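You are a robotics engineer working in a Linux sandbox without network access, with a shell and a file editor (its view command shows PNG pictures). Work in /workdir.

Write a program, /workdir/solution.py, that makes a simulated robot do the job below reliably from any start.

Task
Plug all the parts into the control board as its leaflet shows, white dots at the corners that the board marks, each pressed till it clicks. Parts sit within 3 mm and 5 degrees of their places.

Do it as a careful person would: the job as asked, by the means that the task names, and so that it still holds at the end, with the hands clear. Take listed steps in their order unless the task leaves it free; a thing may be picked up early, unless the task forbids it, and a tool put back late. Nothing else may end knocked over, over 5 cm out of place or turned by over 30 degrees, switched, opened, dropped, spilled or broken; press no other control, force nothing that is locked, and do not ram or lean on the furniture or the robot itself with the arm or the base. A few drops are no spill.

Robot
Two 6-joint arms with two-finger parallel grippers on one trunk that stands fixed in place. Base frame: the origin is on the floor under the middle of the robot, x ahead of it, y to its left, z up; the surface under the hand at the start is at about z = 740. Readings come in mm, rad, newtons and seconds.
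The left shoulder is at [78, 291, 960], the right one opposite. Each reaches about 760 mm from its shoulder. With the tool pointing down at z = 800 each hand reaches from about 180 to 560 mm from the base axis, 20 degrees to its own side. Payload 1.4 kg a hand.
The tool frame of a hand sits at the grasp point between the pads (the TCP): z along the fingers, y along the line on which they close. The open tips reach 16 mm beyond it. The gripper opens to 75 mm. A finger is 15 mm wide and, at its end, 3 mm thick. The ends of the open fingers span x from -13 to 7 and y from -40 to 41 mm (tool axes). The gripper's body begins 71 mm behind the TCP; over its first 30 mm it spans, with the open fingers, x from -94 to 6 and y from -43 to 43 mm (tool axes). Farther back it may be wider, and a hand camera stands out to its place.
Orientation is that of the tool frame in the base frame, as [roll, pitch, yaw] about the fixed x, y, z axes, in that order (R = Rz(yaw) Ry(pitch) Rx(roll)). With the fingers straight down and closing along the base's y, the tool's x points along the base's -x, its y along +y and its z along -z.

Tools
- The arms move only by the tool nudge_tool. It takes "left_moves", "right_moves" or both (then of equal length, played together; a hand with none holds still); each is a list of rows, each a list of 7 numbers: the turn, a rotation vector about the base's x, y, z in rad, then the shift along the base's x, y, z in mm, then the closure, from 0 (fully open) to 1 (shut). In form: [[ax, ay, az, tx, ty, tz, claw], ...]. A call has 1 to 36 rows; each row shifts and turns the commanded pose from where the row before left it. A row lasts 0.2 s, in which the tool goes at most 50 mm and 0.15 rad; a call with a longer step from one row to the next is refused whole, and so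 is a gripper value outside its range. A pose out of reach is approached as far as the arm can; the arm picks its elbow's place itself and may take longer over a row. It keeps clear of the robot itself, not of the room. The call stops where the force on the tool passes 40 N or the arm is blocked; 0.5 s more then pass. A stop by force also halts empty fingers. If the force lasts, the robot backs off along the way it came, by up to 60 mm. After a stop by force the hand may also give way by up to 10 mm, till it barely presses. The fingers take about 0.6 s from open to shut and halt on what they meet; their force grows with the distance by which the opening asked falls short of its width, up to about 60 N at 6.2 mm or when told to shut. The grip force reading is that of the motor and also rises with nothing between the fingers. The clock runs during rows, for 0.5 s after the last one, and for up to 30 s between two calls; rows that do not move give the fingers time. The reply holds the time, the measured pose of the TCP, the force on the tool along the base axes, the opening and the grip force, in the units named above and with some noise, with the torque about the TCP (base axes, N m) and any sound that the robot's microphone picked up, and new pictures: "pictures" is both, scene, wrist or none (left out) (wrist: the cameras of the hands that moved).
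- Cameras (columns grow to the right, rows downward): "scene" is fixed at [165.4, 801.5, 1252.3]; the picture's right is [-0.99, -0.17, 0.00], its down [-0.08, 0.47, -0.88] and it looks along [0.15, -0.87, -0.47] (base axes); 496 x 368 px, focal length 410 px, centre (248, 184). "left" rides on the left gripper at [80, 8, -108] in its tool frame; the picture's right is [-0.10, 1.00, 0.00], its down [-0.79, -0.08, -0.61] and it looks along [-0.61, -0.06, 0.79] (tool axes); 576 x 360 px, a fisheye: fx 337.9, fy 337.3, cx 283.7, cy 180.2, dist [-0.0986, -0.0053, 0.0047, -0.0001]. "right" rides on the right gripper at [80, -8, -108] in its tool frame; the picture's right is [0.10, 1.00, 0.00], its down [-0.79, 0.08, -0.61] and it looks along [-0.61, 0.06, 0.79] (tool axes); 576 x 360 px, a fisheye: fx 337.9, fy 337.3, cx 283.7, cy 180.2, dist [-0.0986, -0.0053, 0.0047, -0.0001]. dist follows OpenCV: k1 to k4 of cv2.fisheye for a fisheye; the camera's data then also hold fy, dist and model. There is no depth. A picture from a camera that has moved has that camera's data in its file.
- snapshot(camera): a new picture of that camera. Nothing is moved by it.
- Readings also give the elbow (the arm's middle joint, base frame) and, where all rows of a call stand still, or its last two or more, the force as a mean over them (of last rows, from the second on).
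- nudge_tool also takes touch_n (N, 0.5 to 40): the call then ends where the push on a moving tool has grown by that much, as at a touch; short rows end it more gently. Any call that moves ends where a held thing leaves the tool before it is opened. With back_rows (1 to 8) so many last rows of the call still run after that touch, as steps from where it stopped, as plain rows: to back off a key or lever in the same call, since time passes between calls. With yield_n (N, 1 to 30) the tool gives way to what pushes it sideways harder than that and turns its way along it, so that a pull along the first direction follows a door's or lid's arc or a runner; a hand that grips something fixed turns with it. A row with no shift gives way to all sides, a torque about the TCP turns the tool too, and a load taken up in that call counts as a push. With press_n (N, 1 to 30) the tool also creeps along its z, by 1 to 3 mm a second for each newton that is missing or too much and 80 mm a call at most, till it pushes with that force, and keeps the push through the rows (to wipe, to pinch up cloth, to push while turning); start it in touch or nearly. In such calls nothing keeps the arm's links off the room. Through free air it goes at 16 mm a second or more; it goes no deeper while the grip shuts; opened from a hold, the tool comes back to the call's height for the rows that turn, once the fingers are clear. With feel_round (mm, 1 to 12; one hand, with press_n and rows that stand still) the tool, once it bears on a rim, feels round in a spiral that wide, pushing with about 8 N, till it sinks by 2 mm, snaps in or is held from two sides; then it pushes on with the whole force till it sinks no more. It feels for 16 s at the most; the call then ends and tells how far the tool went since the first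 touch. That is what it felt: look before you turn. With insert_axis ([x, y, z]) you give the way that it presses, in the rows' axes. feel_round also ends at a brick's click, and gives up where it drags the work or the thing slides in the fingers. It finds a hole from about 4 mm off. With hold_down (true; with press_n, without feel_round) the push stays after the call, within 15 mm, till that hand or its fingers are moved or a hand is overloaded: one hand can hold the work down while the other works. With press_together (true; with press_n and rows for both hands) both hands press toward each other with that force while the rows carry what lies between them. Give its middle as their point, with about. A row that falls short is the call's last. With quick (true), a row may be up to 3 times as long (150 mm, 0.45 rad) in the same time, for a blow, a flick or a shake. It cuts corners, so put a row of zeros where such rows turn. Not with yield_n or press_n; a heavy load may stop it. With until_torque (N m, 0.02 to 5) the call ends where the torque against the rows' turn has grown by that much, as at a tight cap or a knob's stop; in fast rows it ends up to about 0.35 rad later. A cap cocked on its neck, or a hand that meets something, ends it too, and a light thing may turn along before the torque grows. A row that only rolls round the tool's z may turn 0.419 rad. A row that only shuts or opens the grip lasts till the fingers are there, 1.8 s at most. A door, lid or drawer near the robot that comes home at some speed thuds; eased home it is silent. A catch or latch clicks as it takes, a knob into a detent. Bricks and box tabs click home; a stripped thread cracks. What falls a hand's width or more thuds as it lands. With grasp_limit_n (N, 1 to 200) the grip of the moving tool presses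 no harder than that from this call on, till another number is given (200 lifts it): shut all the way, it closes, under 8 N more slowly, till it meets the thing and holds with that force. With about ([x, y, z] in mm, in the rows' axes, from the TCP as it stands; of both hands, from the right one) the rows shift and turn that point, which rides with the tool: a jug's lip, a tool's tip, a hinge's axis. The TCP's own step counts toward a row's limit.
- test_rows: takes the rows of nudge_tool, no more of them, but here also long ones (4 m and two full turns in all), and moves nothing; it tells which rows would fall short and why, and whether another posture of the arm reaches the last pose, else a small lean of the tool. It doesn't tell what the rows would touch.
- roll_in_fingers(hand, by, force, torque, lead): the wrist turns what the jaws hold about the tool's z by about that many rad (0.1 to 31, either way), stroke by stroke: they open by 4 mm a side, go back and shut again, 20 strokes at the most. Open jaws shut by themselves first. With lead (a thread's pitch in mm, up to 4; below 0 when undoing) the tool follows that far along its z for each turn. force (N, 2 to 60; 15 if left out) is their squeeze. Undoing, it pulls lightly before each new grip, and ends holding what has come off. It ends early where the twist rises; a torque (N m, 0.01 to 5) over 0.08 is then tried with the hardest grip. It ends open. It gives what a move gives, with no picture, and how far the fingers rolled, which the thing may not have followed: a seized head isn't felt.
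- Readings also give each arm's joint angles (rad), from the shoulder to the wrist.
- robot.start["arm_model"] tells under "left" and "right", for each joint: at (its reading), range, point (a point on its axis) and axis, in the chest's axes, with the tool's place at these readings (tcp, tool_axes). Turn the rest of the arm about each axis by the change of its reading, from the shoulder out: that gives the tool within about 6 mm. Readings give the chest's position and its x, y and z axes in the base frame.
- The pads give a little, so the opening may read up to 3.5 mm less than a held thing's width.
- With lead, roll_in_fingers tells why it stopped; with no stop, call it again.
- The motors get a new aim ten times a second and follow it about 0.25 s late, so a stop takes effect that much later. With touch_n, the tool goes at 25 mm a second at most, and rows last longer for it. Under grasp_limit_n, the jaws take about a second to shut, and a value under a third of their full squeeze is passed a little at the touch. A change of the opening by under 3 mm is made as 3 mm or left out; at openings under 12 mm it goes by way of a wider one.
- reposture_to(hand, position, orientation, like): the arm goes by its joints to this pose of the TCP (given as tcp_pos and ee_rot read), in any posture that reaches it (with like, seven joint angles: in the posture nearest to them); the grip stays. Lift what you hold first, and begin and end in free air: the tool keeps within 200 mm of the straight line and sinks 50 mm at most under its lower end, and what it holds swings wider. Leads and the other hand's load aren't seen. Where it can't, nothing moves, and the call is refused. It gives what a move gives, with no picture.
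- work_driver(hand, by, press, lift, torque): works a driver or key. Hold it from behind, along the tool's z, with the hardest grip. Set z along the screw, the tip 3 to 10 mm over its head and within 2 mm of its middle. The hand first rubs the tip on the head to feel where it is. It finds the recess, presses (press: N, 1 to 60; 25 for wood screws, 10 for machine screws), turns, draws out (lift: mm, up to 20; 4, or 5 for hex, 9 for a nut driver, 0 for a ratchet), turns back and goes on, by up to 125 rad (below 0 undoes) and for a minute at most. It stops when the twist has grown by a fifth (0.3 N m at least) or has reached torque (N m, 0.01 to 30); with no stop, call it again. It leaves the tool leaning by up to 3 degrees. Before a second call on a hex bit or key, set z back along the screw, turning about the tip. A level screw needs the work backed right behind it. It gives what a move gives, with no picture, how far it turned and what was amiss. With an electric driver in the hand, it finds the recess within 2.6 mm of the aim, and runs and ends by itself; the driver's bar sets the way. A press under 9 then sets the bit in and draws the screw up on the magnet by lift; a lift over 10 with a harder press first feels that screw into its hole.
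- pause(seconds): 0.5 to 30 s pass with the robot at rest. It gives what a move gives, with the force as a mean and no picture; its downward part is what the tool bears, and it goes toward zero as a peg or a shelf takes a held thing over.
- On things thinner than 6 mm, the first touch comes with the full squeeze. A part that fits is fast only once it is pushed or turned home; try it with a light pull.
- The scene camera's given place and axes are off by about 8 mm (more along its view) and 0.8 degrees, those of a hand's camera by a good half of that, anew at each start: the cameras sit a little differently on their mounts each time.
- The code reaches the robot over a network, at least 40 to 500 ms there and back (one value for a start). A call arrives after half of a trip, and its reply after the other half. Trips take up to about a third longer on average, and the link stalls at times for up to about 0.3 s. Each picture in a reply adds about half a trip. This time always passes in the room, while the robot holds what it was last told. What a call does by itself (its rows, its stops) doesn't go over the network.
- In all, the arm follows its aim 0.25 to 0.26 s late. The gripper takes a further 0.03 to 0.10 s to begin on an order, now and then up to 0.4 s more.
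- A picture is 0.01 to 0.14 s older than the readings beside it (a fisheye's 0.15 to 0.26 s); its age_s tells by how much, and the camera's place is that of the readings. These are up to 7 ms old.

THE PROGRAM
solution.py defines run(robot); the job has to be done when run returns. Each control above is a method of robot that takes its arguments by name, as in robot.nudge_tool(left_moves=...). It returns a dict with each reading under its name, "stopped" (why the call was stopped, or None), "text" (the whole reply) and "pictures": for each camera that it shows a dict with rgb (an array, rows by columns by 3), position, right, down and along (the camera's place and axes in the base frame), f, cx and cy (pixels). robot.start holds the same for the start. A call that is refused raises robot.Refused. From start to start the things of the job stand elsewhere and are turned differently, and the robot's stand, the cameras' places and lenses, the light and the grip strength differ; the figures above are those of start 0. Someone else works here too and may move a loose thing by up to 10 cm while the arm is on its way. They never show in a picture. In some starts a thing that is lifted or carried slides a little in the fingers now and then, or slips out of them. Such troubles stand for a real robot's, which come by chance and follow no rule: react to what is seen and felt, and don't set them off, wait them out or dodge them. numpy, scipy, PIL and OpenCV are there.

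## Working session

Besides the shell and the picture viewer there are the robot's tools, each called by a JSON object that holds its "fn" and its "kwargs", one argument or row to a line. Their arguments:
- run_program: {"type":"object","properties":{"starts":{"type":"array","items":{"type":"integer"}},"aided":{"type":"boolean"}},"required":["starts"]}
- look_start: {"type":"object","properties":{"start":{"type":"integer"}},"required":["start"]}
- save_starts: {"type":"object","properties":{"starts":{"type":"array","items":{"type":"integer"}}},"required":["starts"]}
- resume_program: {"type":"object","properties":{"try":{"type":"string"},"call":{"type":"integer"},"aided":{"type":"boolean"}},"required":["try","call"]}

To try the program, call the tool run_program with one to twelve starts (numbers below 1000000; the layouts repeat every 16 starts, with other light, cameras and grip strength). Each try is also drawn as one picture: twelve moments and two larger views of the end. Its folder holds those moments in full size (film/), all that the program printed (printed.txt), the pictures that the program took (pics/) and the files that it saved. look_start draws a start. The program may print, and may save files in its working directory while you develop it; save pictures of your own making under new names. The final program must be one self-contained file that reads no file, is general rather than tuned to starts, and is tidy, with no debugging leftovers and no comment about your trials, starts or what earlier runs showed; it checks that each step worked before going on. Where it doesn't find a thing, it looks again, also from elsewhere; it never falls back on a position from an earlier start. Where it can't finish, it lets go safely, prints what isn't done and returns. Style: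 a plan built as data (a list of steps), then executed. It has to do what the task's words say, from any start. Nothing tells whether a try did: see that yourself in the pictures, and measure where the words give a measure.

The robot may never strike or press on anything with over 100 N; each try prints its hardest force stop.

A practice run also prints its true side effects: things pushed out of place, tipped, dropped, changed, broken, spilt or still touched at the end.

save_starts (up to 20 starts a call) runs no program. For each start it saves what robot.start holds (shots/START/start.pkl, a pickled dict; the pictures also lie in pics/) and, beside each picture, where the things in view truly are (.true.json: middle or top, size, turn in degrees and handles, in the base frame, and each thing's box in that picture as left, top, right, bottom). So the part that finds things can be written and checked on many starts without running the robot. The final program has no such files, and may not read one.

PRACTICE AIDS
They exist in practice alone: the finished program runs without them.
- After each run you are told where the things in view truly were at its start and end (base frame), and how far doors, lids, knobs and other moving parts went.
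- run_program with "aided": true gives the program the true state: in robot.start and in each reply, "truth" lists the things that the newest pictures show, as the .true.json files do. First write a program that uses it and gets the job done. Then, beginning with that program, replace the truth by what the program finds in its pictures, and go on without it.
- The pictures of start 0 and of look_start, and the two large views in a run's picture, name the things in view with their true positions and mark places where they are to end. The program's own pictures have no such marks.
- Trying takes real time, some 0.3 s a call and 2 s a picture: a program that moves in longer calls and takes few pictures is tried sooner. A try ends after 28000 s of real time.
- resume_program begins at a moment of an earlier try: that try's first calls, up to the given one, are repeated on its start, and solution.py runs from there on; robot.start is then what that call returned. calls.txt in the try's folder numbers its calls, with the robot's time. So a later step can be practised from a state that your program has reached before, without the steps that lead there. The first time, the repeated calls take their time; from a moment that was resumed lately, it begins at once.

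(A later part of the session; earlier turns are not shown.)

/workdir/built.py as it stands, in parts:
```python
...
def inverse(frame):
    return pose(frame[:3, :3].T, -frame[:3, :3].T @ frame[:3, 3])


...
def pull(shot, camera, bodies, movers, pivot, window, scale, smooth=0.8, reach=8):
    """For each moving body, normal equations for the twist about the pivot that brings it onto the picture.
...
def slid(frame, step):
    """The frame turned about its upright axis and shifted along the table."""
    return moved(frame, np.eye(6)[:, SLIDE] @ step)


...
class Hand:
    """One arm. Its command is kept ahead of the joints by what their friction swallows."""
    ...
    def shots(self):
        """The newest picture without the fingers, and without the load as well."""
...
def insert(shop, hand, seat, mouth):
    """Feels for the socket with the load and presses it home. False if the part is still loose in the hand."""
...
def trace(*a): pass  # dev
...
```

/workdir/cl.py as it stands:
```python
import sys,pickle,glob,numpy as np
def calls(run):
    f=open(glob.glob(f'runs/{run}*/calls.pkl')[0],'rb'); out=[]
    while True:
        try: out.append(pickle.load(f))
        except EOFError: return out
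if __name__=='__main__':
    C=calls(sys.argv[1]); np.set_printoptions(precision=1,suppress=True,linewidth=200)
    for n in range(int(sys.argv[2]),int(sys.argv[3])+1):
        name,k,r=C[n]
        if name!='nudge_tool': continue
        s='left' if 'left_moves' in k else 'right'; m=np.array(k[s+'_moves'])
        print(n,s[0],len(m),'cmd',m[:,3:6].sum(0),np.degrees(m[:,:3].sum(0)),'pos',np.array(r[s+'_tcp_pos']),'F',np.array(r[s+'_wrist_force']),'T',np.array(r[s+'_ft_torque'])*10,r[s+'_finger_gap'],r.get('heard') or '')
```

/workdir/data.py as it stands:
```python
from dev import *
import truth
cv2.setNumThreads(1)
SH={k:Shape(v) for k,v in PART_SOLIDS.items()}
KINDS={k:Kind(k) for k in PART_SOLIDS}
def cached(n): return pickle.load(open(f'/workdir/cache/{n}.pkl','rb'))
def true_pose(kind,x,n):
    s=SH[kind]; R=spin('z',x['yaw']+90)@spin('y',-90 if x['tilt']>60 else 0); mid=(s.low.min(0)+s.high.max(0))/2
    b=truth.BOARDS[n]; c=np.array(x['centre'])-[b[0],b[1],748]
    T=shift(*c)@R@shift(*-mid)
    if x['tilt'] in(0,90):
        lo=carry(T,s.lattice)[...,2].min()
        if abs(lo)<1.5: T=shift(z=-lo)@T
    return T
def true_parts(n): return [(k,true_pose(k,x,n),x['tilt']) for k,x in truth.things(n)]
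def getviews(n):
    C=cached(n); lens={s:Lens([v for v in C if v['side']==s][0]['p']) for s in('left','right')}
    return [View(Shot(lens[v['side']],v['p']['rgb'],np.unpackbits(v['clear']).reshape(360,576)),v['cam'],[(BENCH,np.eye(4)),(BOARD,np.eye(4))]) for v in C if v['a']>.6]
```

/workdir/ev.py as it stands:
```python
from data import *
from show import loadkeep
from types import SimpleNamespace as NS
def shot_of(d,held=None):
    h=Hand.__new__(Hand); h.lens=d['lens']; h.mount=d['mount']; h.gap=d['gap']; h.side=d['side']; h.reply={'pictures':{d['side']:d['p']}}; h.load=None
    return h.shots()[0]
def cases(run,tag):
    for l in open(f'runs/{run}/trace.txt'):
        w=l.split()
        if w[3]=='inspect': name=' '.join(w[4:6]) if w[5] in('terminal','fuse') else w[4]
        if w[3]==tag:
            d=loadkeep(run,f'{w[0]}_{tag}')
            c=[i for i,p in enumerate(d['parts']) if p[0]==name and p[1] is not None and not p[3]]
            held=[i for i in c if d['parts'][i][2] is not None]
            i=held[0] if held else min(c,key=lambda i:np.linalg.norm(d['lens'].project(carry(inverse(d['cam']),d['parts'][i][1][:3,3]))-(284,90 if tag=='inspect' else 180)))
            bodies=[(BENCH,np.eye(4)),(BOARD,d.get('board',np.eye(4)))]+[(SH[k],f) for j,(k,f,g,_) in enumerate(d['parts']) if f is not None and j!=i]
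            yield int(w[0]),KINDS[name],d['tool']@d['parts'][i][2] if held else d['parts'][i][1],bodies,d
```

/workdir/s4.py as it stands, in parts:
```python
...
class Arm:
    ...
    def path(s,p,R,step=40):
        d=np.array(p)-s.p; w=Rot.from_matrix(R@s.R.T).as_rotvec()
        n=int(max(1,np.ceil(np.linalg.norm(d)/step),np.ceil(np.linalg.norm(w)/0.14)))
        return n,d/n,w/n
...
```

```bash
cd /workdir; cat > t42.py <<'E'
from t39 import *
def lin(sc,p1,p2,p3):
    return lambda o:int(np.argmax(o['edges']-o['flaws']/sc-np.array([0,p1,p2,p3])))
def rate2(name,g,sure=.3):
    def act(o):
        k=g(o); return k,(o['edges'][k]<=sure or o['move'][k][0]>2.5 or o['move'][k][1]>7)
    r=[act(o) for o in real]; f=[(act(o),o) for o in fake]
    bad=[o for (k,re),o in f if not re and not(o['err'][k][0]<2.5 and o['err'][k][1]<7)]
    harm=[o for (k,re),o in f if not re and (np.hypot(*o['tw'][k][3:5])>2 or o['err'][k][1]>7)]
    print(name,'real repick',sum(x[1] for x in r),'small',sum(x[0]>0 and not x[1] for x in r),'| fake repick',np.mean([a[1] for a,o in f]).round(2),'bad',round(len(bad)/len(f),2),'harmful',round(len(harm)/len(f),2))
rate2('old',old)
for sc in(100,200,400):
    for p1,p2 in((.08,.25),(.08,.35),(.1,.45),(.15,.35)): rate2(f'{sc} {p1} {p2}',lin(sc,p1*(.5+100/sc),p2*(.5+100/sc),(p2+.05)*(.5+100/sc)))
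for s in(.3,.4,.45,.5): rate2(f'sure {s}',lin(200,.1,.35,.4),s)
g=lin(200,.1,.35,.4)
for o in real:
    if g(o)>0: print(o['run'],o['n'],o['kind'],g(o),o['edges'].round(2),o['flaws'].round(),o['move'][g(o)].round(1))
E
python3 t42.py
```

```text
old real repick 21 small 7 | fake repick 0.72 bad 0.23 harmful 0.07
100 0.08 0.25 real repick 13 small 30 | fake repick 0.56 bad 0.34 harmful 0.1
100 0.08 0.35 real repick 5 small 30 | fake repick 0.48 bad 0.4 harmful 0.14
100 0.1 0.45 real repick 3 small 22 | fake repick 0.44 bad 0.44 harmful 0.16
100 0.15 0.35 real repick 6 small 11 | fake repick 0.52 bad 0.39 harmful 0.12
200 0.08 0.25 real repick 10 small 21 | fake repick 0.56 bad 0.34 harmful 0.1
200 0.08 0.35 real repick 5 small 20 | fake repick 0.49 bad 0.4 harmful 0.14
200 0.1 0.45 real repick 3 small 16 | fake repick 0.44 bad 0.43 harmful 0.17
200 0.15 0.35 real repick 6 small 11 | fake repick 0.52 bad 0.39 harmful 0.12
400 0.08 0.25 real repick 10 small 24 | fake repick 0.57 bad 0.33 harmful 0.1
400 0.08 0.35 real repick 5 small 26 | fake repick 0.47 bad 0.4 harmful 0.15
400 0.1 0.45 real repick 5 small 15 | fake repick 0.44 bad 0.44 harmful 0.17
400 0.15 0.35 real repick 7 small 13 | fake repick 0.52 bad 0.38 harmful 0.12
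sure 0.3 real repick 5 small 17 | fake repick 0.49 bad 0.4 harmful 0.14
sure 0.4 real repick 8 small 17 | fake repick 0.5 bad 0.39 harmful 0.13
sure 0.45 real repick 8 small 17 | fake repick 0.53 bad 0.36 harmful 0.12
sure 0.5 real repick 13 small 16 | fake repick 0.55 bad 0.34 harmful 0.11
032_start48 277 relay 1 [0.74 0.88 0.87 0.76] [156. 150. 147. 204.] [1.  1.1]
032_start48 643 knob 1 [0.78 0.84 0.81 0.88] [155. 144. 141. 137.] [1.9 0.5]
032_start54 40 green terminal 2 [0.31 0.28 0.88 0.92] [178. 182. 154. 189.] [0.6 5.2]
032_start54 314 regulator 1 [0.5  0.62 0.67 0.49] [89. 71. 63. 73.] [0.8 0.6]
032_start54 485 orange terminal 1 [0.71 0.81 0.84 0.86] [179. 158. 153. 230.] [1.8 0.7]
032_start59 68 driver 2 [0.56 0.61 0.85 0.85] [214. 175. 103. 102.] [ 4.7 13.5]
032_start59 98 driver 1 [0.67 0.82 0.78 0.8 ] [224. 187. 194. 186.] [1.8 1.2]
034_start73 55 driver 1 [0.35 0.5  0.51 0.52] [153. 141. 134. 134.] [0.9 0.4]
034_start73 226 grey terminal 2 [0.57 0.64 0.84 0.86] [366. 358. 311. 305.] [0.9 7.8]
034_start77 31 processor 3 [0.31 0.3  0.47 0.8 ] [445. 405. 389. 241.] [4.8 0.6]
034_start77 374 green terminal 1 [0.54 0.62 0.59 0.59] [241. 228. 228. 315.] [0.7 0.3]
034_start77 432 orange fuse 1 [0.81 0.86 0.87 0.85] [217. 202. 195. 199.] [1.5 0.4]
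032_start51 90 driver 3 [0.34 0.34 0.5  0.68] [146. 146. 116. 115.] [ 3.5 17.4]
032_start51 121 driver 2 [0.64 0.71 0.87 0.65] [167. 164. 130. 190.] [1.9 6. ]
032_start51 426 green terminal 1 [0.64 0.78 0.76 0.84] [107.  95. 106. 141.] [1.3 0.3]
032_start51 443 green terminal 2 [0.63 0.57 0.93 0.94] [156. 142. 131. 130.] [ 1.8 15.7]
032_start51 553 green fuse 1 [0.33 0.76 0.79 0.82] [225. 134. 128. 129.] [1.7 0.5]
032_start51 562 green fuse 1 [0.91 0.92 0.92 0.91] [341. 319. 313. 313.] [1.5 1.1]
032_start58 136 driver 1 [0.5  0.78 0.79 0.44] [186. 152. 148. 215.] [1.4 1. ]
032_start58 509 green terminal 1 [0.37 0.76 0.84 0.92] [200. 176. 164. 153.] [1.5 0.5]
034_start78 168 regulator 1 [0.26 0.71 0.79 0.84] [117.  87.  79.  66.] [1.8 0.5]
034_start78 338 green terminal 1 [0.61 0.7  0.71 0.71] [69. 61. 61. 62.] [0.8 0.6]
```

```bash
cd /workdir; cat ed.py; sed -n '1,20p;56,112p;142,206p;255,290p' src/j_move.py; grep -n "def look" -A26 src/i_work.py
```

```text
def sub(f,*pairs):
    s=open(f).read()
    for a,b in zip(pairs[::2],pairs[1::2]):
        assert s.count(a)==1,(f,a,s.count(a)); s=s.replace(a,b)
    open(f,'w').write(s)
def cut(f,a,b,new):
    s=open(f).read(); i=s.index(a); j=s.index(b,i) if b else len(s); open(f,'w').write(s[:i]+new+s[j:])


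# ---------------------------------------------------------------- moving the parts

PADS = np.array([0, 0, 8.0])
PRESSES = (14, 21, 27, 32, 32)
FLEX = 0.22
TRAIL = 6.0
FEELERS = [(0, 0), (0, 0), (1.3, 0), (-1.3, 0), (0, 1.3), (0, -1.3), (1.8, 1.8), (-1.8, -1.8), (1.8, -1.8), (-1.8, 1.8)]


def rise(hand, height=HOVER):
    hand.glide(shift(z=height) @ hand.tool(), 7, rest=0, touching=True)


def lower_onto(hand, tool):
    """Lowers the open hand to the pose. False if it does not get close enough to grip."""
    hand.glide(tool, 6)
    for trims_left in range(4, -1, -1):
        miss = carry(inverse(tool) @ hand.tool(), PADS) - PADS
        offset = twist_between(planned, inverse(hand.tool()) @ centred)
        return moved(planned, offset * (0, 1, 0, 1, 0, 1)) @ shift(*-kind.middle)

    part.grip = hand.first_grip = squeezed()
    hand.load, hand.held_gap = part, hand.gap if fits[0] else grasp.width - 1
    view, tool, unsure, bodies = shop.view(hand), hand.tool(), 0.7 + abs(transfer.skew) / 12, shop.bodies()
    frames = [tool @ squeezed()]
    frames.append(refine(kind, frames[0], [view], bodies, doubt((0.3, 0.3, 1), (unsure, unsure, 0.08)), 5))
    expected, measured = (agreement(kind, frame, view, bodies) for frame in frames)
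    believed = measured > 0.5 and (mismatch(kind, *frames)[0] < 3 * unsure or measured > expected + 0.2)
    part.frame = frames[int(believed)]
    part.grip = hand.first_grip = inverse(tool) @ part.frame
    trace("held", believed, expected, measured, twist_between(*[frame @ shift(*kind.middle) for frame in frames]) / np.repeat([DEG, 1], 3))  # dev
    keep("held", hand, shop)  # dev
    rise(hand)
    shop.map_terrain()
    if not fits[0]:
        raise Trouble("the part is held by its corners")


def slips(tool, centre):
    """Twists about a held part's middle for its usual slips: round the pads, up or down, and across."""
    closing = tool[:3, 1]
    across = np.cross(closing, (0, 0, 1)) / np.linalg.norm(closing[:2])
    return np.array([np.r_[closing, np.cross(closing, centre - carry(tool, PADS))] * 6 * DEG,
                     np.r_[0, 0, 0, 2.5 * np.cross(across, closing)], np.r_[0, 0, 0, 0.5 * across]])


def check_grip(shop, hand):
    """Measures from the newest picture how the load sits in the fingers. False if that is no longer sure."""
    if hand.gap < hand.held_gap - 3:
        raise Trouble("the part slipped out of the fingers")
    part, kind, view, bodies = hand.load, hand.load.kind, shop.view(hand), shop.bodies()
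    tool = hand.tool()
    firm = refine(kind, tool @ part.grip, [view], bodies, doubt(0.4, 0.12), 3)
    ways, matcher = slips(tool, kind.centre(firm)), Matcher(kind, [view], kind.centre(firm))
    starts = [tool @ part.grip, matcher.slide(firm, 4.5 * ways) if matcher.views else firm]
    frames = [firm] + [refine(kind, start, [view], bodies, ways.T @ ways + doubt(0.4, 0.15), 7) for start in starts]
    edges = [agreement(kind, frame, view, bodies) for frame in frames]
    frames.append(skewed(kind, firm, 180, firm[:3, 2]))
    flaws = blemishes(kind, frames, [view], bodies)
    best = max([0] + [k for k in (1, 2) if edges[k] > max(edges[0] + 0.08, 0.5)
                      and flaws[k] < flaws[0] - (6 if edges[k] > 0.72 else 16)], key=edges.__getitem__)
    trace("grip", best, edges, flaws, hand.gap - hand.held_gap, *[(twist_between(tool @ part.grip @ shift(*kind.middle), frame @ shift(*kind.middle)) / np.repeat([DEG, 1], 3))[[0, 1, 3, 4, 5]].round(1) for frame in frames[:3]])  # dev
    keep("grip", hand, shop, frames)  # dev
    if flaws[3] < 0.8 * flaws[:3].min() - 15:
        flip = inverse(firm) @ frames[3]
        part.grip, part.frame, hand.first_grip = part.grip @ flip, part.frame @ flip, hand.first_grip @ flip
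        return False
    part.grip = inverse(tool) @ frames[best]
    return edges[best] > 0.3


def bring(shop, hand, tool):
    """Carries the load till the hand has that pose, and checks how it is held."""
    shop.travel(hand, hand.within_reach(tool), rest=3, pictures="wrist")
    return check_grip(shop, hand)
    flat = laid_flat(kind, part.frame, 3)
    part.frame = part.frame if flat is None else flat


def press_home(hand, height, mouth):
    """Presses ever harder till the part clicks, but hard only if it has sunk into the socket; then eases off."""
    plug, load = hand.load.grip[:3, 3], 0
    for force in PRESSES:
        if not hand.can_push(plug, force):
            trace("NOROOM", force)  # dev
            break
        load = force * hand.push(hand.joints, plug, [force - 4, force])
        trace("pressed", force, height(), hand.clicked, hand.reply[hand.side + "_wrist_force"])  # dev
        if hand.clicked or force > PRESSES[0] and height() + FLEX * load > mouth - 3:
            break
    hand.push(hand.joints, plug, [load / 2, 0])


def insert(shop, hand, seat, mouth):
    """Feels for the socket with the load and presses it home. False if the part is still loose in the hand."""
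    part = hand.load

    def over(x=0.0, y=0.0, z=0.0):
        return shop.board @ shift(x, y, z) @ seat

    def tool(*place):
        return over(*place) @ inverse(part.grip)

    def height():
        return (hand.tool() @ part.grip)[2, 3] - seat[2, 3]

    def offset():  # dev
        return twist_between(over(), hand.tool() @ part.grip) / np.repeat([DEG, 1], 3)  # dev

    hand.clicked, jams = False, 0
    for x, y in FEELERS:
        if not bring(shop, hand, tool(x, y, mouth + 15)) or not can_hold(shop, hand, tool(0, 0, 2.5)):
            return False
        plug = part.grip[:3, 3]
        hand.glide(tool(x, y, mouth + 3), 4)
        for _ in range(3):
            if np.linalg.norm((hand.tool() @ part.grip - over(x, y))[:2, 3]) > 1.2:
                hand.approach(tool(x, y, mouth + 2.5), plug, 2)
        trace("above", (x, y), offset())  # dev
        hand.approach(tool(x, y, mouth - 6), plug, 4, touching=True)
        trace("entered", offset())  # dev
        hand.push(hand.within_reach(tool(x, y, min(height(), mouth - 3))), plug, [3, 5])
        trace("leaned", offset())  # dev
        if height() < mouth + 3 and not hand.clicked:
            press_home(hand, height, mouth)
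        trace("after", offset())  # dev
        if hand.clicked:
            return True
        jams += height() < mouth - 4
        rise(hand, 22)
        trace("pulled", offset())  # dev
        if jams > 1:
            break
    return False


def safe_place(shop, hand):
    """A pose for the load on a free spot of the mat, as it lay before but for its yaw; else the one that it had."""
    part, yaws = hand.load, np.arange(-180, 180, 20)
    frames = [part.kind.resting(spin("z", yaw) @ pose(part.frame[:3, :3]), *spot, 0)
    transfer = seen and plan(part)
    bearable = AWKWARD + 2.5 * (part.centre()[0] > MAT[0][1]) + part.strokes - len(part.flops)
    if seen and (not transfer or transfer.pick_cost > bearable) and rake(shop, part):
        return
    if not transfer:
        return shop.search(part)
    hand, gap, goal = transfer.hand, transfer.grasp.width + 12, inverse(shop.board) @ transfer.target
    pitch = lambda frame: -np.arcsin((frame @ transfer.grasp.tool)[2, 0]) / DEG  # dev
    trace("PLAN", part.kind.name, hand.side, transfer.final, transfer.cost, "xyz"[np.abs(transfer.grasp.tool[:3, 1]).argmax()], pitch(part.frame), pitch(transfer.target), transfer.skew, transfer.grasp.tool[:3, 3], part.centre())  # dev
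    try:
        pick(shop, part, transfer, seen)
        part.searches = 0
        if not transfer.final:
            put_down(shop, hand, transfer.target, max(gap, transfer.grasp.opening))
        elif insert(shop, hand, goal, seat.mouth):
            part.seat = goal
            let_go(hand, gap - 6)
        else:
            raise Trouble("the part did not click home")
    except Trouble:
        part.flops.append(transfer)
        recover(shop, hand)


def planner(shop, seat, future=()):
    """Gives a function that plans a part's next transfer toward the seat.

    With the bodies that will be on the board later, it plans one to a stop that these leave within reach.
    """
    def plan(part):
        now = Terrain(shop.obstacles(part))
        route = Route(part, shop.hands, Terrain(shop.obstacles(part) + future) if future else now)
        goals = [shop.board @ seat.frame @ spin("z", angle) for angle in part.kind.turns]
        return route.first_transfer(Route(part, shop.hands, now).picks(), goals, part.flops, not future)

    return plan
108:    def look(self, hand, search=0):
109-        """Finds the poses of the camera and the board from the newest picture, and learns from them if they fit."""
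110-        scenery, guess, bodies = hand.shots()[1], hand.tool() @ hand.mount, self.bodies()
111-        if search:
112-            fix = search_camera(scenery, guess, bodies, search)
113-        else:
114-            fix = locate_camera(scenery, guess, bodies, (1, 3), (0.25, 0.5, 0.5, 1, 1))
115-            if fix.agreement < 0.55:
116-                fix = max(fix, locate_camera(scenery, guess, bodies, (2, 8), (0.25,) * 4 + (0.5, 0.5, 0.5, 1, 1)),
117-                          key=lambda fix: fix.agreement)
118-        trace("look", hand.side, fix.agreement, apart(guess @ inverse(hand.mount), fix.camera @ inverse(hand.mount)), (twist_between(np.eye(4), fix.board) / np.repeat([DEG, 1], 3))[SLIDE])  # dev
119-        if fix.agreement < 0.45:
120-            return False
121-        coupling = np.linalg.solve(fix.information[6:, 6:], fix.information[6:, :6])
122-        hand.calibration.learn(hand.joints, hand.heading, hand.mount, fix.camera,
123-                               fix.information[:6, :6] - fix.information[:6, 6:] @ coupling)
124-        self.board = slid(fix.board, -coupling @ twist_between(fix.camera, hand.tool() @ hand.mount))
125-        return True
126-
127-    def view(self, hand, without=None):
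128-        self.look(hand)
129-        return hand.view(self.bodies(without))
130-
131-    def prepare(self):
132-        """Parks both hands and finds where their cameras sit, from pictures of the fingers."""
133-        for hand in sorted(self.hands, key=lambda hand: -abs(chain(hand.side, hand.joints)[-1][1, 3])):
134-            self.park(hand, rest=3, pictures="wrist")
```

```bash
cd /workdir; cat > t43.py <<'E'
import glob,numpy as np
from cl import calls
R=[]
for f in sorted(glob.glob('runs/02[37]_*/trace.txt')+glob.glob('runs/03[2-9]_*/trace.txt')):
    C=calls(f.split('/')[1])
    for l in open(f):
        w=l.split()
        if len(w)>3 and w[3]=='held':
            n=int(w[0]); name,k,r=C[n+1]; s='left' if 'left_moves' in k else 'right'
            R.append((round(35-r[s+'_tcp_pos'][2]+C[n][2][s+'_tcp_pos'][2],1),r[s+'_wrist_force'][2],f[5:16].replace('start','')+':'+w[0]))
R.sort(reverse=True); print(len(R),R[:8]); print(sorted(R,key=lambda r:r[1])[:6]); print(np.percentile([r[0] for r in R],[10,50,90]))
E
python3 t43.py
python3 - <<'E'
import sys; sys.path.insert(0,'/workdir')
from cl import calls
C=calls('034_start73'); print([c[2].keys() for c in C if c[0]=='test_rows'][0])
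E
cat > t44.py <<'E'
"""agreement of the board alone in the pictures before an insertion"""
from ev import *
import glob
out=[]
for r in sorted(glob.glob('runs/034_*'))+['runs/032_start58','runs/032_start59']:
    run=r[5:]
    for n,kind,frame,bodies,d in cases(run,'grip'):
        if np.abs(frame[:2,3]/(70,110)).max()>1: continue
        h=Hand.__new__(Hand); h.lens=d['lens']; h.mount=d['mount']; h.gap=d['gap']; h.side=d['side']; h.reply={'pictures':{d['side']:d['p']}}; h.load=NS(kind=kind,grip=inverse(d['tool'])@frame)
        s=h.shots()[1]; seated=[2+j for j,p in enumerate([p for p in d['parts'] if p[1] is not None and p[2] is None]) if p[3]]
        row=[]
        for off in((0,0,0),(0,3,3),(0,12,8),(8*DEG,25,-15)):
            m=slid(np.eye(4),np.array(off)); b=[(sh,m@f if j==1 or j in seated else f) for j,(sh,f) in enumerate(bodies)]
            row.append(pull(s,d['cam'],b,[1]+seated,np.zeros(3),s.whole,1)[2])
        out.append((run,n,*row))
bad=[o for o in out if o[0]=='034_start73' and o[1]>320]; A=np.array([o[2:] for o in out if o not in bad])
print(len(A)); print(np.percentile(A,[0,2,10,50,90,98,100],axis=0).round(2)); print([round(o[2],2) for o in bad])
E
python3 t44.py
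```

```text
604 [(8.0, -2.1, '032_54:38'), (7.9, -2.0, '027_19:168'), (7.5, -2.0, '032_54:66'), (7.3, -1.6, '032_51:201'), (6.8, -1.8, '023_16:593'), (6.7, -1.5, '032_59:232'), (6.6, -2.0, '027_22:225'), (6.2, -2.2, '027_22:394')]
[(2.0, -3.2, '032_54:348'), (1.5, -3.1, '023_30:184'), (-0.2, -3.0, '034_77:176'), (1.7, -2.9, '032_58:134'), (0.8, -2.9, '027_19:449'), (0.0, -2.9, '023_28:408')]
[-0.87  1.    3.1 ]
dict_keys(['stopped', 'every row is in reach'])
134
[[0.71 0.06 0.09 0.12]
 [0.73 0.07 0.1  0.12]
 [0.76 0.13 0.15 0.15]
 [0.8  0.23 0.21 0.19]
 [0.84 0.41 0.28 0.24]
 [0.86 0.58 0.33 0.28]
 [0.88 0.64 0.34 0.3 ]]
[np.float32(0.44), np.float32(0.02), np.float32(0.02), np.float32(0.02), np.float32(0.02), np.float32(0.03), np.float32(0.04)]
```

```bash
cd /workdir; ls; wc -l src/*.py
```

```text
__pycache__
ba1.pkl
ba1.py
ba2.pkl
base0.py
bm.py
bm2.pkl
bm2.py
built.py
built_old.py
cache
cache.py
cams.pkl
cl.py
data.py
dev.py
e1.py
e2.py
e3.py
e4.py
e5.py
e6.py
e7.py
e8.py
ed.py
ev.py
fg.py
fg2.pkl
fg2.py
final.py
final_033.py
fitlib.py
fm.pkl
foc.py
fp.py
full_solution.py
geo.py
harness.py
ins.py
kin.py
kin0.py
km.py
km2.py
make.py
mont.py
o1.txt
o2.txt
pd.py
pics
plot.py
pm.py
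pm0.pkl
pm2.pkl
pm2.py
reg.pkl
reg.py
runs
s2.py
s4.py
sh2.py
sh3.py
sh4.py
shots
show.py
solution.py
src
src_033
src_ctx4
src_ctx8a
src_ctx9a
start0
survey_solution.py
sweep.py
t.py
t10.py
t11.py
t12.py
t13.py
t14.py
t15.py
t16.py
t17.py
t18.py
t19.py
t2.py
t20.py
t21.py
t22.py
t23.py
t24.py
t25.py
t26.py
t27.py
t28.py
t29.py
t29b.py
t3.py
t30.py
t31.py
t32.py
t33.py
t34.py
t35.py
t36.py
t37.pkl
t37.py
t38.py
t38_0.pkl
t38_1.pkl
t39.py
t4.py
t40.py
t41.py
t42.py
t43.py
t44.py
t5.py
t6.py
t7.py
t8.py
t9.py
tr.py
truth.py
v
    67 src/a_head.py
    37 src/b_shapes.py
   111 src/c_model.py
   109 src/d_render.py
   165 src/e_compare.py
   397 src/e_find.py
    65 src/f_kin.py
   382 src/g_hand.py
   347 src/h_plan.py
   257 src/i_work.py
   341 src/j_move.py
    46 src/k_run.py
     4 src/z_dev.py
  2328 total
```

```bash
cd /workdir; cat src/j_move.py
```

```text
# ---------------------------------------------------------------- moving the parts

PADS = np.array([0, 0, 8.0])
PRESSES = (14, 21, 27, 32, 32)
FLEX = 0.22
TRAIL = 6.0
FEELERS = [(0, 0), (0, 0), (1.3, 0), (-1.3, 0), (0, 1.3), (0, -1.3), (1.8, 1.8), (-1.8, -1.8), (1.8, -1.8), (-1.8, 1.8)]


def rise(hand, height=HOVER):
    hand.glide(shift(z=height) @ hand.tool(), 7, rest=0, touching=True)


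def lower_onto(hand, tool):
    """Lowers the open hand to the pose. False if it does not get close enough to grip."""
    hand.glide(tool, 6)
    for trims_left in range(4, -1, -1):
        miss = carry(inverse(tool) @ hand.tool(), PADS) - PADS
        trace("down", miss)  # dev
        if (np.abs(miss) < np.array([1.3, 2.5, 1.3]) * (1 if trims_left > 1 else 1.7)).all():
            return True
        if np.linalg.norm(miss) > (10 if trims_left > 3 else 6) or not trims_left:
            return False
        hand.approach(tool, PADS, 2)


def pick(shop, part, transfer, seen):
    """Takes the part, which the view has just shown, and measures how it sits in the fingers."""
    hand, grasp, kind = transfer.hand, transfer.grasp, part.kind
    hand.closure = 1 - grasp.opening / WIDEST
    over = shift(z=HOVER) @ skewed(kind, part.frame, transfer.skew) @ grasp.tool
    shop.travel(hand, hand.within_reach(over), rest=3, pictures="wrist")
    before = part.frame  # dev
    colours, edges = shop.measure(part, [shop.view(hand, part), seen], (2, 0.7))
    trace("hover", colours, edges, twist_between(before, part.frame) / np.repeat([DEG, 1], 3))  # dev
    keep("hover", hand, shop)  # dev
    if edges < (0.33 if colours > 0 else 0.45):
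        raise Trouble("the part is no longer there")
    stages = [skewed(kind, part.frame, transfer.skew * share) for share in (1, 0.6, 0.3, 0)]
    aim = stages[0] @ grasp.tool
    if not lower_onto(hand, aim):
        raise Trouble("the fingers did not get round the part")
    hand.open_to(0, 4, pictures="wrist")
    trace("closed", hand.gap, grasp.width)  # dev
    fits = [grasp.width - 4 < hand.gap < np.ptp(carry(stage, kind.corners) @ aim[:3, 1]) + 1.5 for stage in stages]
    if not any(fits):
        keep("missed", hand, shop)  # dev
        hand.open_to(grasp.opening + 4)
        raise Trouble("the fingers did not grip the part as planned")
    centred = stages[fits.index(True)] @ shift(*kind.middle)

    def squeezed():
        planned = inverse(aim) @ centred
        offset = twist_between(planned, inverse(hand.tool()) @ centred)
        return moved(planned, offset * (0, 1, 0, 1, 0, 1)) @ shift(*-kind.middle)

    part.grip = hand.first_grip = squeezed()
    hand.load, hand.held_gap = part, hand.gap if fits[0] else grasp.width - 1
    view, tool, unsure, bodies = shop.view(hand), hand.tool(), 0.7 + abs(transfer.skew) / 12, shop.bodies()
    frames = [tool @ squeezed()]
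    frames.append(refine(kind, frames[0], [view], bodies, doubt((0.3, 0.3, 1), (unsure, unsure, 0.08)), 5))
    expected, measured = (agreement(kind, frame, view, bodies) for frame in frames)
    believed = measured > 0.5 and (mismatch(kind, *frames)[0] < 3 * unsure or measured > expected + 0.2)
    part.frame = frames[int(believed)]
    part.grip = hand.first_grip = inverse(tool) @ part.frame
    trace("held", believed, expected, measured, twist_between(*[frame @ shift(*kind.middle) for frame in frames]) / np.repeat([DEG, 1], 3))  # dev
    keep("held", hand, shop)  # dev
    rise(hand)
    shop.map_terrain()
    if not fits[0]:
        raise Trouble("the part is held by its corners")


def slips(tool, centre):
    """Twists about a held part's middle for its usual slips: round the pads, up or down, and across."""
    closing = tool[:3, 1]
    across = np.cross(closing, (0, 0, 1)) / np.linalg.norm(closing[:2])
    return np.array([np.r_[closing, np.cross(closing, centre - carry(tool, PADS))] * 6 * DEG,
                     np.r_[0, 0, 0, 2.5 * np.cross(across, closing)], np.r_[0, 0, 0, 0.5 * across]])


def check_grip(shop, hand):
    """Measures from the newest picture how the load sits in the fingers. False if that is no longer sure."""
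    if hand.gap < hand.held_gap - 3:
        raise Trouble("the part slipped out of the fingers")
    part, kind, view, bodies = hand.load, hand.load.kind, shop.view(hand), shop.bodies()
    tool = hand.tool()
    firm = refine(kind, tool @ part.grip, [view], bodies, doubt(0.4, 0.12), 3)
    ways, matcher = slips(tool, kind.centre(firm)), Matcher(kind, [view], kind.centre(firm))
    starts = [tool @ part.grip, matcher.slide(firm, 4.5 * ways) if matcher.views else firm]
    frames = [firm] + [refine(kind, start, [view], bodies, ways.T @ ways + doubt(0.4, 0.15), 7) for start in starts]
    edges = [agreement(kind, frame, view, bodies) for frame in frames]
    frames.append(skewed(kind, firm, 180, firm[:3, 2]))
    flaws = blemishes(kind, frames, [view], bodies)
    best = max([0] + [k for k in (1, 2) if edges[k] > max(edges[0] + 0.08, 0.5)
                      and flaws[k] < flaws[0] - (6 if edges[k] > 0.72 else 16)], key=edges.__getitem__)
    trace("grip", best, edges, flaws, hand.gap - hand.held_gap, *[(twist_between(tool @ part.grip @ shift(*kind.middle), frame @ shift(*kind.middle)) / np.repeat([DEG, 1], 3))[[0, 1, 3, 4, 5]].round(1) for frame in frames[:3]])  # dev
    keep("grip", hand, shop, frames)  # dev
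    if flaws[3] < 0.8 * flaws[:3].min() - 15:
        flip = inverse(firm) @ frames[3]
        part.grip, part.frame, hand.first_grip = part.grip @ flip, part.frame @ flip, hand.first_grip @ flip
        return False
    part.grip = inverse(tool) @ frames[best]
    return edges[best] > 0.3


def bring(shop, hand, tool):
    """Carries the load till the hand has that pose, and checks how it is held."""
    shop.travel(hand, hand.within_reach(tool), rest=3, pictures="wrist")
    return check_grip(shop, hand)


def holding_costs(shop, hand, tools):
    """For each pose, how hard it is for the hand, with its fingers as they are, to reach it and to find room there."""
    gaps = np.full(len(tools), hand.gap)
    return shop.terrain.risk(tools, gaps, gaps) + joint_cost(hand, tools)


def can_hold(shop, hand, tool):
    return holding_costs(shop, hand, tool[None])[0] < np.inf


def let_go(hand, gap):
    part, hand.load = hand.load, None
    hand.open_to(gap)
    part.frame, part.grip = hand.tool() @ part.grip, None
    rise(hand)


def put_down(shop, hand, target, gap):
    """Sets the load down at the pose; if it has slid far in the fingers, as near to that as the hand can come."""
    part, kind = hand.load, hand.load.kind
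    tool = target @ inverse(hand.first_grip)
    if bring(shop, hand, shift(z=24) @ tool) and can_hold(shop, hand, shift(z=1.5) @ target @ inverse(part.grip)):
        tool = target @ inverse(part.grip)
    lowest = [carry(frame, kind.corners)[:, 2].min() for frame in (target, tool @ part.grip)]
    hand.glide(shift(z=max(lowest[0] - lowest[1], -3) - 2.5) @ tool, 5, touching=True)
    trace("put", twist_between(target, hand.tool() @ part.grip) / np.repeat([DEG, 1], 3))  # dev
    let_go(hand, gap)
    flat = laid_flat(kind, part.frame, 3)
    part.frame = part.frame if flat is None else flat


def press_home(hand, height, mouth):
    """Presses ever harder till the part clicks, but hard only if it has sunk into the socket; then eases off."""
    plug, load = hand.load.grip[:3, 3], 0
    for force in PRESSES:
        if not hand.can_push(plug, force):
            trace("NOROOM", force)  # dev
            break
        load = force * hand.push(hand.joints, plug, [force - 4, force])
        trace("pressed", force, height(), hand.clicked, hand.reply[hand.side + "_wrist_force"])  # dev
        if hand.clicked or force > PRESSES[0] and height() + FLEX * load > mouth - 3:
            break
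    hand.push(hand.joints, plug, [load / 2, 0])


def insert(shop, hand, seat, mouth):
    """Feels for the socket with the load and presses it home. False if the part is still loose in the hand."""
    part = hand.load

    def over(x=0.0, y=0.0, z=0.0):
        return shop.board @ shift(x, y, z) @ seat

    def tool(*place):
        return over(*place) @ inverse(part.grip)

    def height():
        return (hand.tool() @ part.grip)[2, 3] - seat[2, 3]

    def offset():  # dev
        return twist_between(over(), hand.tool() @ part.grip) / np.repeat([DEG, 1], 3)  # dev

    hand.clicked, jams = False, 0
    for x, y in FEELERS:
        if not bring(shop, hand, tool(x, y, mouth + 15)) or not can_hold(shop, hand, tool(0, 0, 2.5)):
            return False
        plug = part.grip[:3, 3]
        hand.glide(tool(x, y, mouth + 3), 4)
        for _ in range(3):
            if np.linalg.norm((hand.tool() @ part.grip - over(x, y))[:2, 3]) > 1.2:
                hand.approach(tool(x, y, mouth + 2.5), plug, 2)
        trace("above", (x, y), offset())  # dev
        hand.approach(tool(x, y, mouth - 6), plug, 4, touching=True)
        trace("entered", offset())  # dev
        hand.push(hand.within_reach(tool(x, y, min(height(), mouth - 3))), plug, [3, 5])
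        trace("leaned", offset())  # dev
        if height() < mouth + 3 and not hand.clicked:
            press_home(hand, height, mouth)
        trace("after", offset())  # dev
        if hand.clicked:
            return True
        jams += height() < mouth - 4
        rise(hand, 22)
        trace("pulled", offset())  # dev
        if jams > 1:
            break
    return False


def safe_place(shop, hand):
    """A pose for the load on a free spot of the mat, as it lay before but for its yaw; else the one that it had."""
    part, yaws = hand.load, np.arange(-180, 180, 20)
    frames = [part.kind.resting(spin("z", yaw) @ pose(part.frame[:3, :3]), *spot, 0)
              for spot in shop.terrain.free_spots(25, 8) for yaw in yaws]
    tools = np.array([part.frame] + frames) @ inverse(hand.first_grip)
    costs = holding_costs(shop, hand, tools) + np.abs(hand.calibration.true_joints(tools)[:, 3:]).sum(1) / 3
    return frames[costs[1:].argmin()] if costs[1:].min(initial=np.inf) < costs[0] + 3 else part.frame


def recover(shop, hand):
    """After trouble: notes where a lost load fell, sets down one that is still held, and gets the hand up."""
    part = hand.load
    if part and hand.gap < hand.held_gap - 3:
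        part.frame, part.grip, hand.load = hand.tool() @ part.grip, None, None
        part.frame[2, 3] -= part.centre()[2] - 8
        part.searches = 0
    rise(hand)
    if hand.load:
        put_down(shop, hand, safe_place(shop, hand), hand.gap + 12)


def rake(shop, part):
    """Draws a far part nearer with the shut fingers. False if there is no way to."""
    found = strokes(shop.hands, Terrain(shop.obstacles(part)), carry(part.frame, part.kind.points))
    stroke = min(found, key=lambda stroke: stroke.cost, default=None)
    if not stroke or distance_out(shop.nearest_hand(part.centre()), part.centre()) < 560:
        return False
    hand, hand.closure = stroke.hand, 1.0
    trace("RAKE", part.kind.name, hand.side, part.centre(), stroke.way, stroke.cost, hand.readings(stroke.tool) / DEG, carry(stroke.tool, RAKE))  # dev
    shop.travel(hand, hand.within_reach(shift(z=HOVER) @ stroke.tool), rest=3, pictures="wrist")
    shop.look(hand)
    keep("rake", hand, shop)  # dev
    hand.glide(shift(z=12) @ stroke.tool, 6)
    hand.approach(stroke.tool, RAKE, 3, touching=True)
    trace("raking", carry(hand.tool(), RAKE) - carry(stroke.tool, RAKE))  # dev
    end = shift(*stroke.way * (1 + TRAIL / np.linalg.norm(stroke.way))) @ stroke.tool
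    hand.command([hand.pushing(joints, RAKE, 0) for joints in hand.line(end, 4)], 2)
    trace("raked", carry(hand.tool(), RAKE) - carry(stroke.tool, RAKE) - stroke.way, hand.reply[hand.side + "_wrist_force"])  # dev
    part.frame = shift(*(carry(hand.tool(), RAKE) - carry(stroke.tool, RAKE))[:2]) @ part.frame
    part.searches, part.strokes = 0, part.strokes + 1
    rise(hand)
    if not shop.inspect(hand, part):
        shop.search(part)
    return True


def move(shop, part, plan, seat=None):
    """Looks at a part and makes the first transfer of a plan for it, or rakes it in if that would be awkward."""
    transfer = plan(part)
    looker = transfer.hand if transfer else shop.nearest_hand(part.centre())
    seen = shop.inspect(looker, part)
    transfer = seen and plan(part)
    bearable = AWKWARD + 2.5 * (part.centre()[0] > MAT[0][1]) + part.strokes - len(part.flops)
    if seen and (not transfer or transfer.pick_cost > bearable) and rake(shop, part):
        return
    if not transfer:
        return shop.search(part)
    hand, gap, goal = transfer.hand, transfer.grasp.width + 12, inverse(shop.board) @ transfer.target
    pitch = lambda frame: -np.arcsin((frame @ transfer.grasp.tool)[2, 0]) / DEG  # dev
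    trace("PLAN", part.kind.name, hand.side, transfer.final, transfer.cost, "xyz"[np.abs(transfer.grasp.tool[:3, 1]).argmax()], pitch(part.frame), pitch(transfer.target), transfer.skew, transfer.grasp.tool[:3, 3], part.centre())  # dev
    try:
        pick(shop, part, transfer, seen)
        part.searches = 0
        if not transfer.final:
            put_down(shop, hand, transfer.target, max(gap, transfer.grasp.opening))
        elif insert(shop, hand, goal, seat.mouth):
            part.seat = goal
            let_go(hand, gap - 6)
        else:
            raise Trouble("the part did not click home")
    except Trouble:
        part.flops.append(transfer)
        recover(shop, hand)


def planner(shop, seat, future=()):
    """Gives a function that plans a part's next transfer toward the seat.

    With the bodies that will be on the board later, it plans one to a stop that these leave within reach.
    """
    def plan(part):
        now = Terrain(shop.obstacles(part))
        route = Route(part, shop.hands, Terrain(shop.obstacles(part) + future) if future else now)
        goals = [shop.board @ seat.frame @ spin("z", angle) for angle in part.kind.turns]
        return route.first_transfer(Route(part, shop.hands, now).picks(), goals, part.flops, not future)

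    return plan


def persist(action, done, tries):
    """Repeats an action till it is done, whatever trouble it meets."""
    for _ in range(tries):
        if done():
            break
        with contextlib.suppress(Trouble):
            action()
    return done()


def plug(shop, name, label):
    """Plugs in a part of that kind, of two the one with the easier way."""
    seat, parts = SEATS[label], [part for part in shop.parts if part.kind.name == name and part.seat is None]
    plan = planner(shop, seat)

    def effort(part):
        transfer = plan(part)
        return transfer.cost if transfer else np.inf

    def advance():
        for hand in shop.hands:
            if hand.load:
                recover(shop, hand)
        known = [part for part in parts if part.frame is not None]
        if known:
            move(shop, min(known, key=effort) if known[1:] else known[0], plan, seat)
        else:
            shop.search(parts[0])

    def filled():
        return any(part.seat is not None and apart(part.seat, seat.frame)[0] < 5 for part in shop.parts)

    if not persist(advance, filled, 8):
        raise Trouble("the part is not in yet")


def fetch_far_parts(shop):
    """Brings forward, while the board is bare, the parts that would be hard to reach across it in their turn."""
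    kinds = {part.kind.name: part.kind for part in shop.parts}
    for part in sorted(shop.loose(), key=lambda part: distance_out(shop.nearest_hand(part.centre()), part.centre())):
        turn_number = max(k for k, (name, _) in enumerate(LEAFLET) if name == part.kind.name)
        future = [(kinds[name].shape, shop.board @ SEATS[label].frame) for name, label in LEAFLET[:turn_number]]

        def easy():
            return (part.frame is None or part.centre()[0] < 60
                    or Route(part, shop.hands, Terrain(shop.obstacles(part) + future)).picks()[0].min() < AWKWARD)

        plan = planner(shop, SEATS[LEAFLET[turn_number][1]], future)
        persist(lambda: move(shop, part, plan), easy, 7)
```

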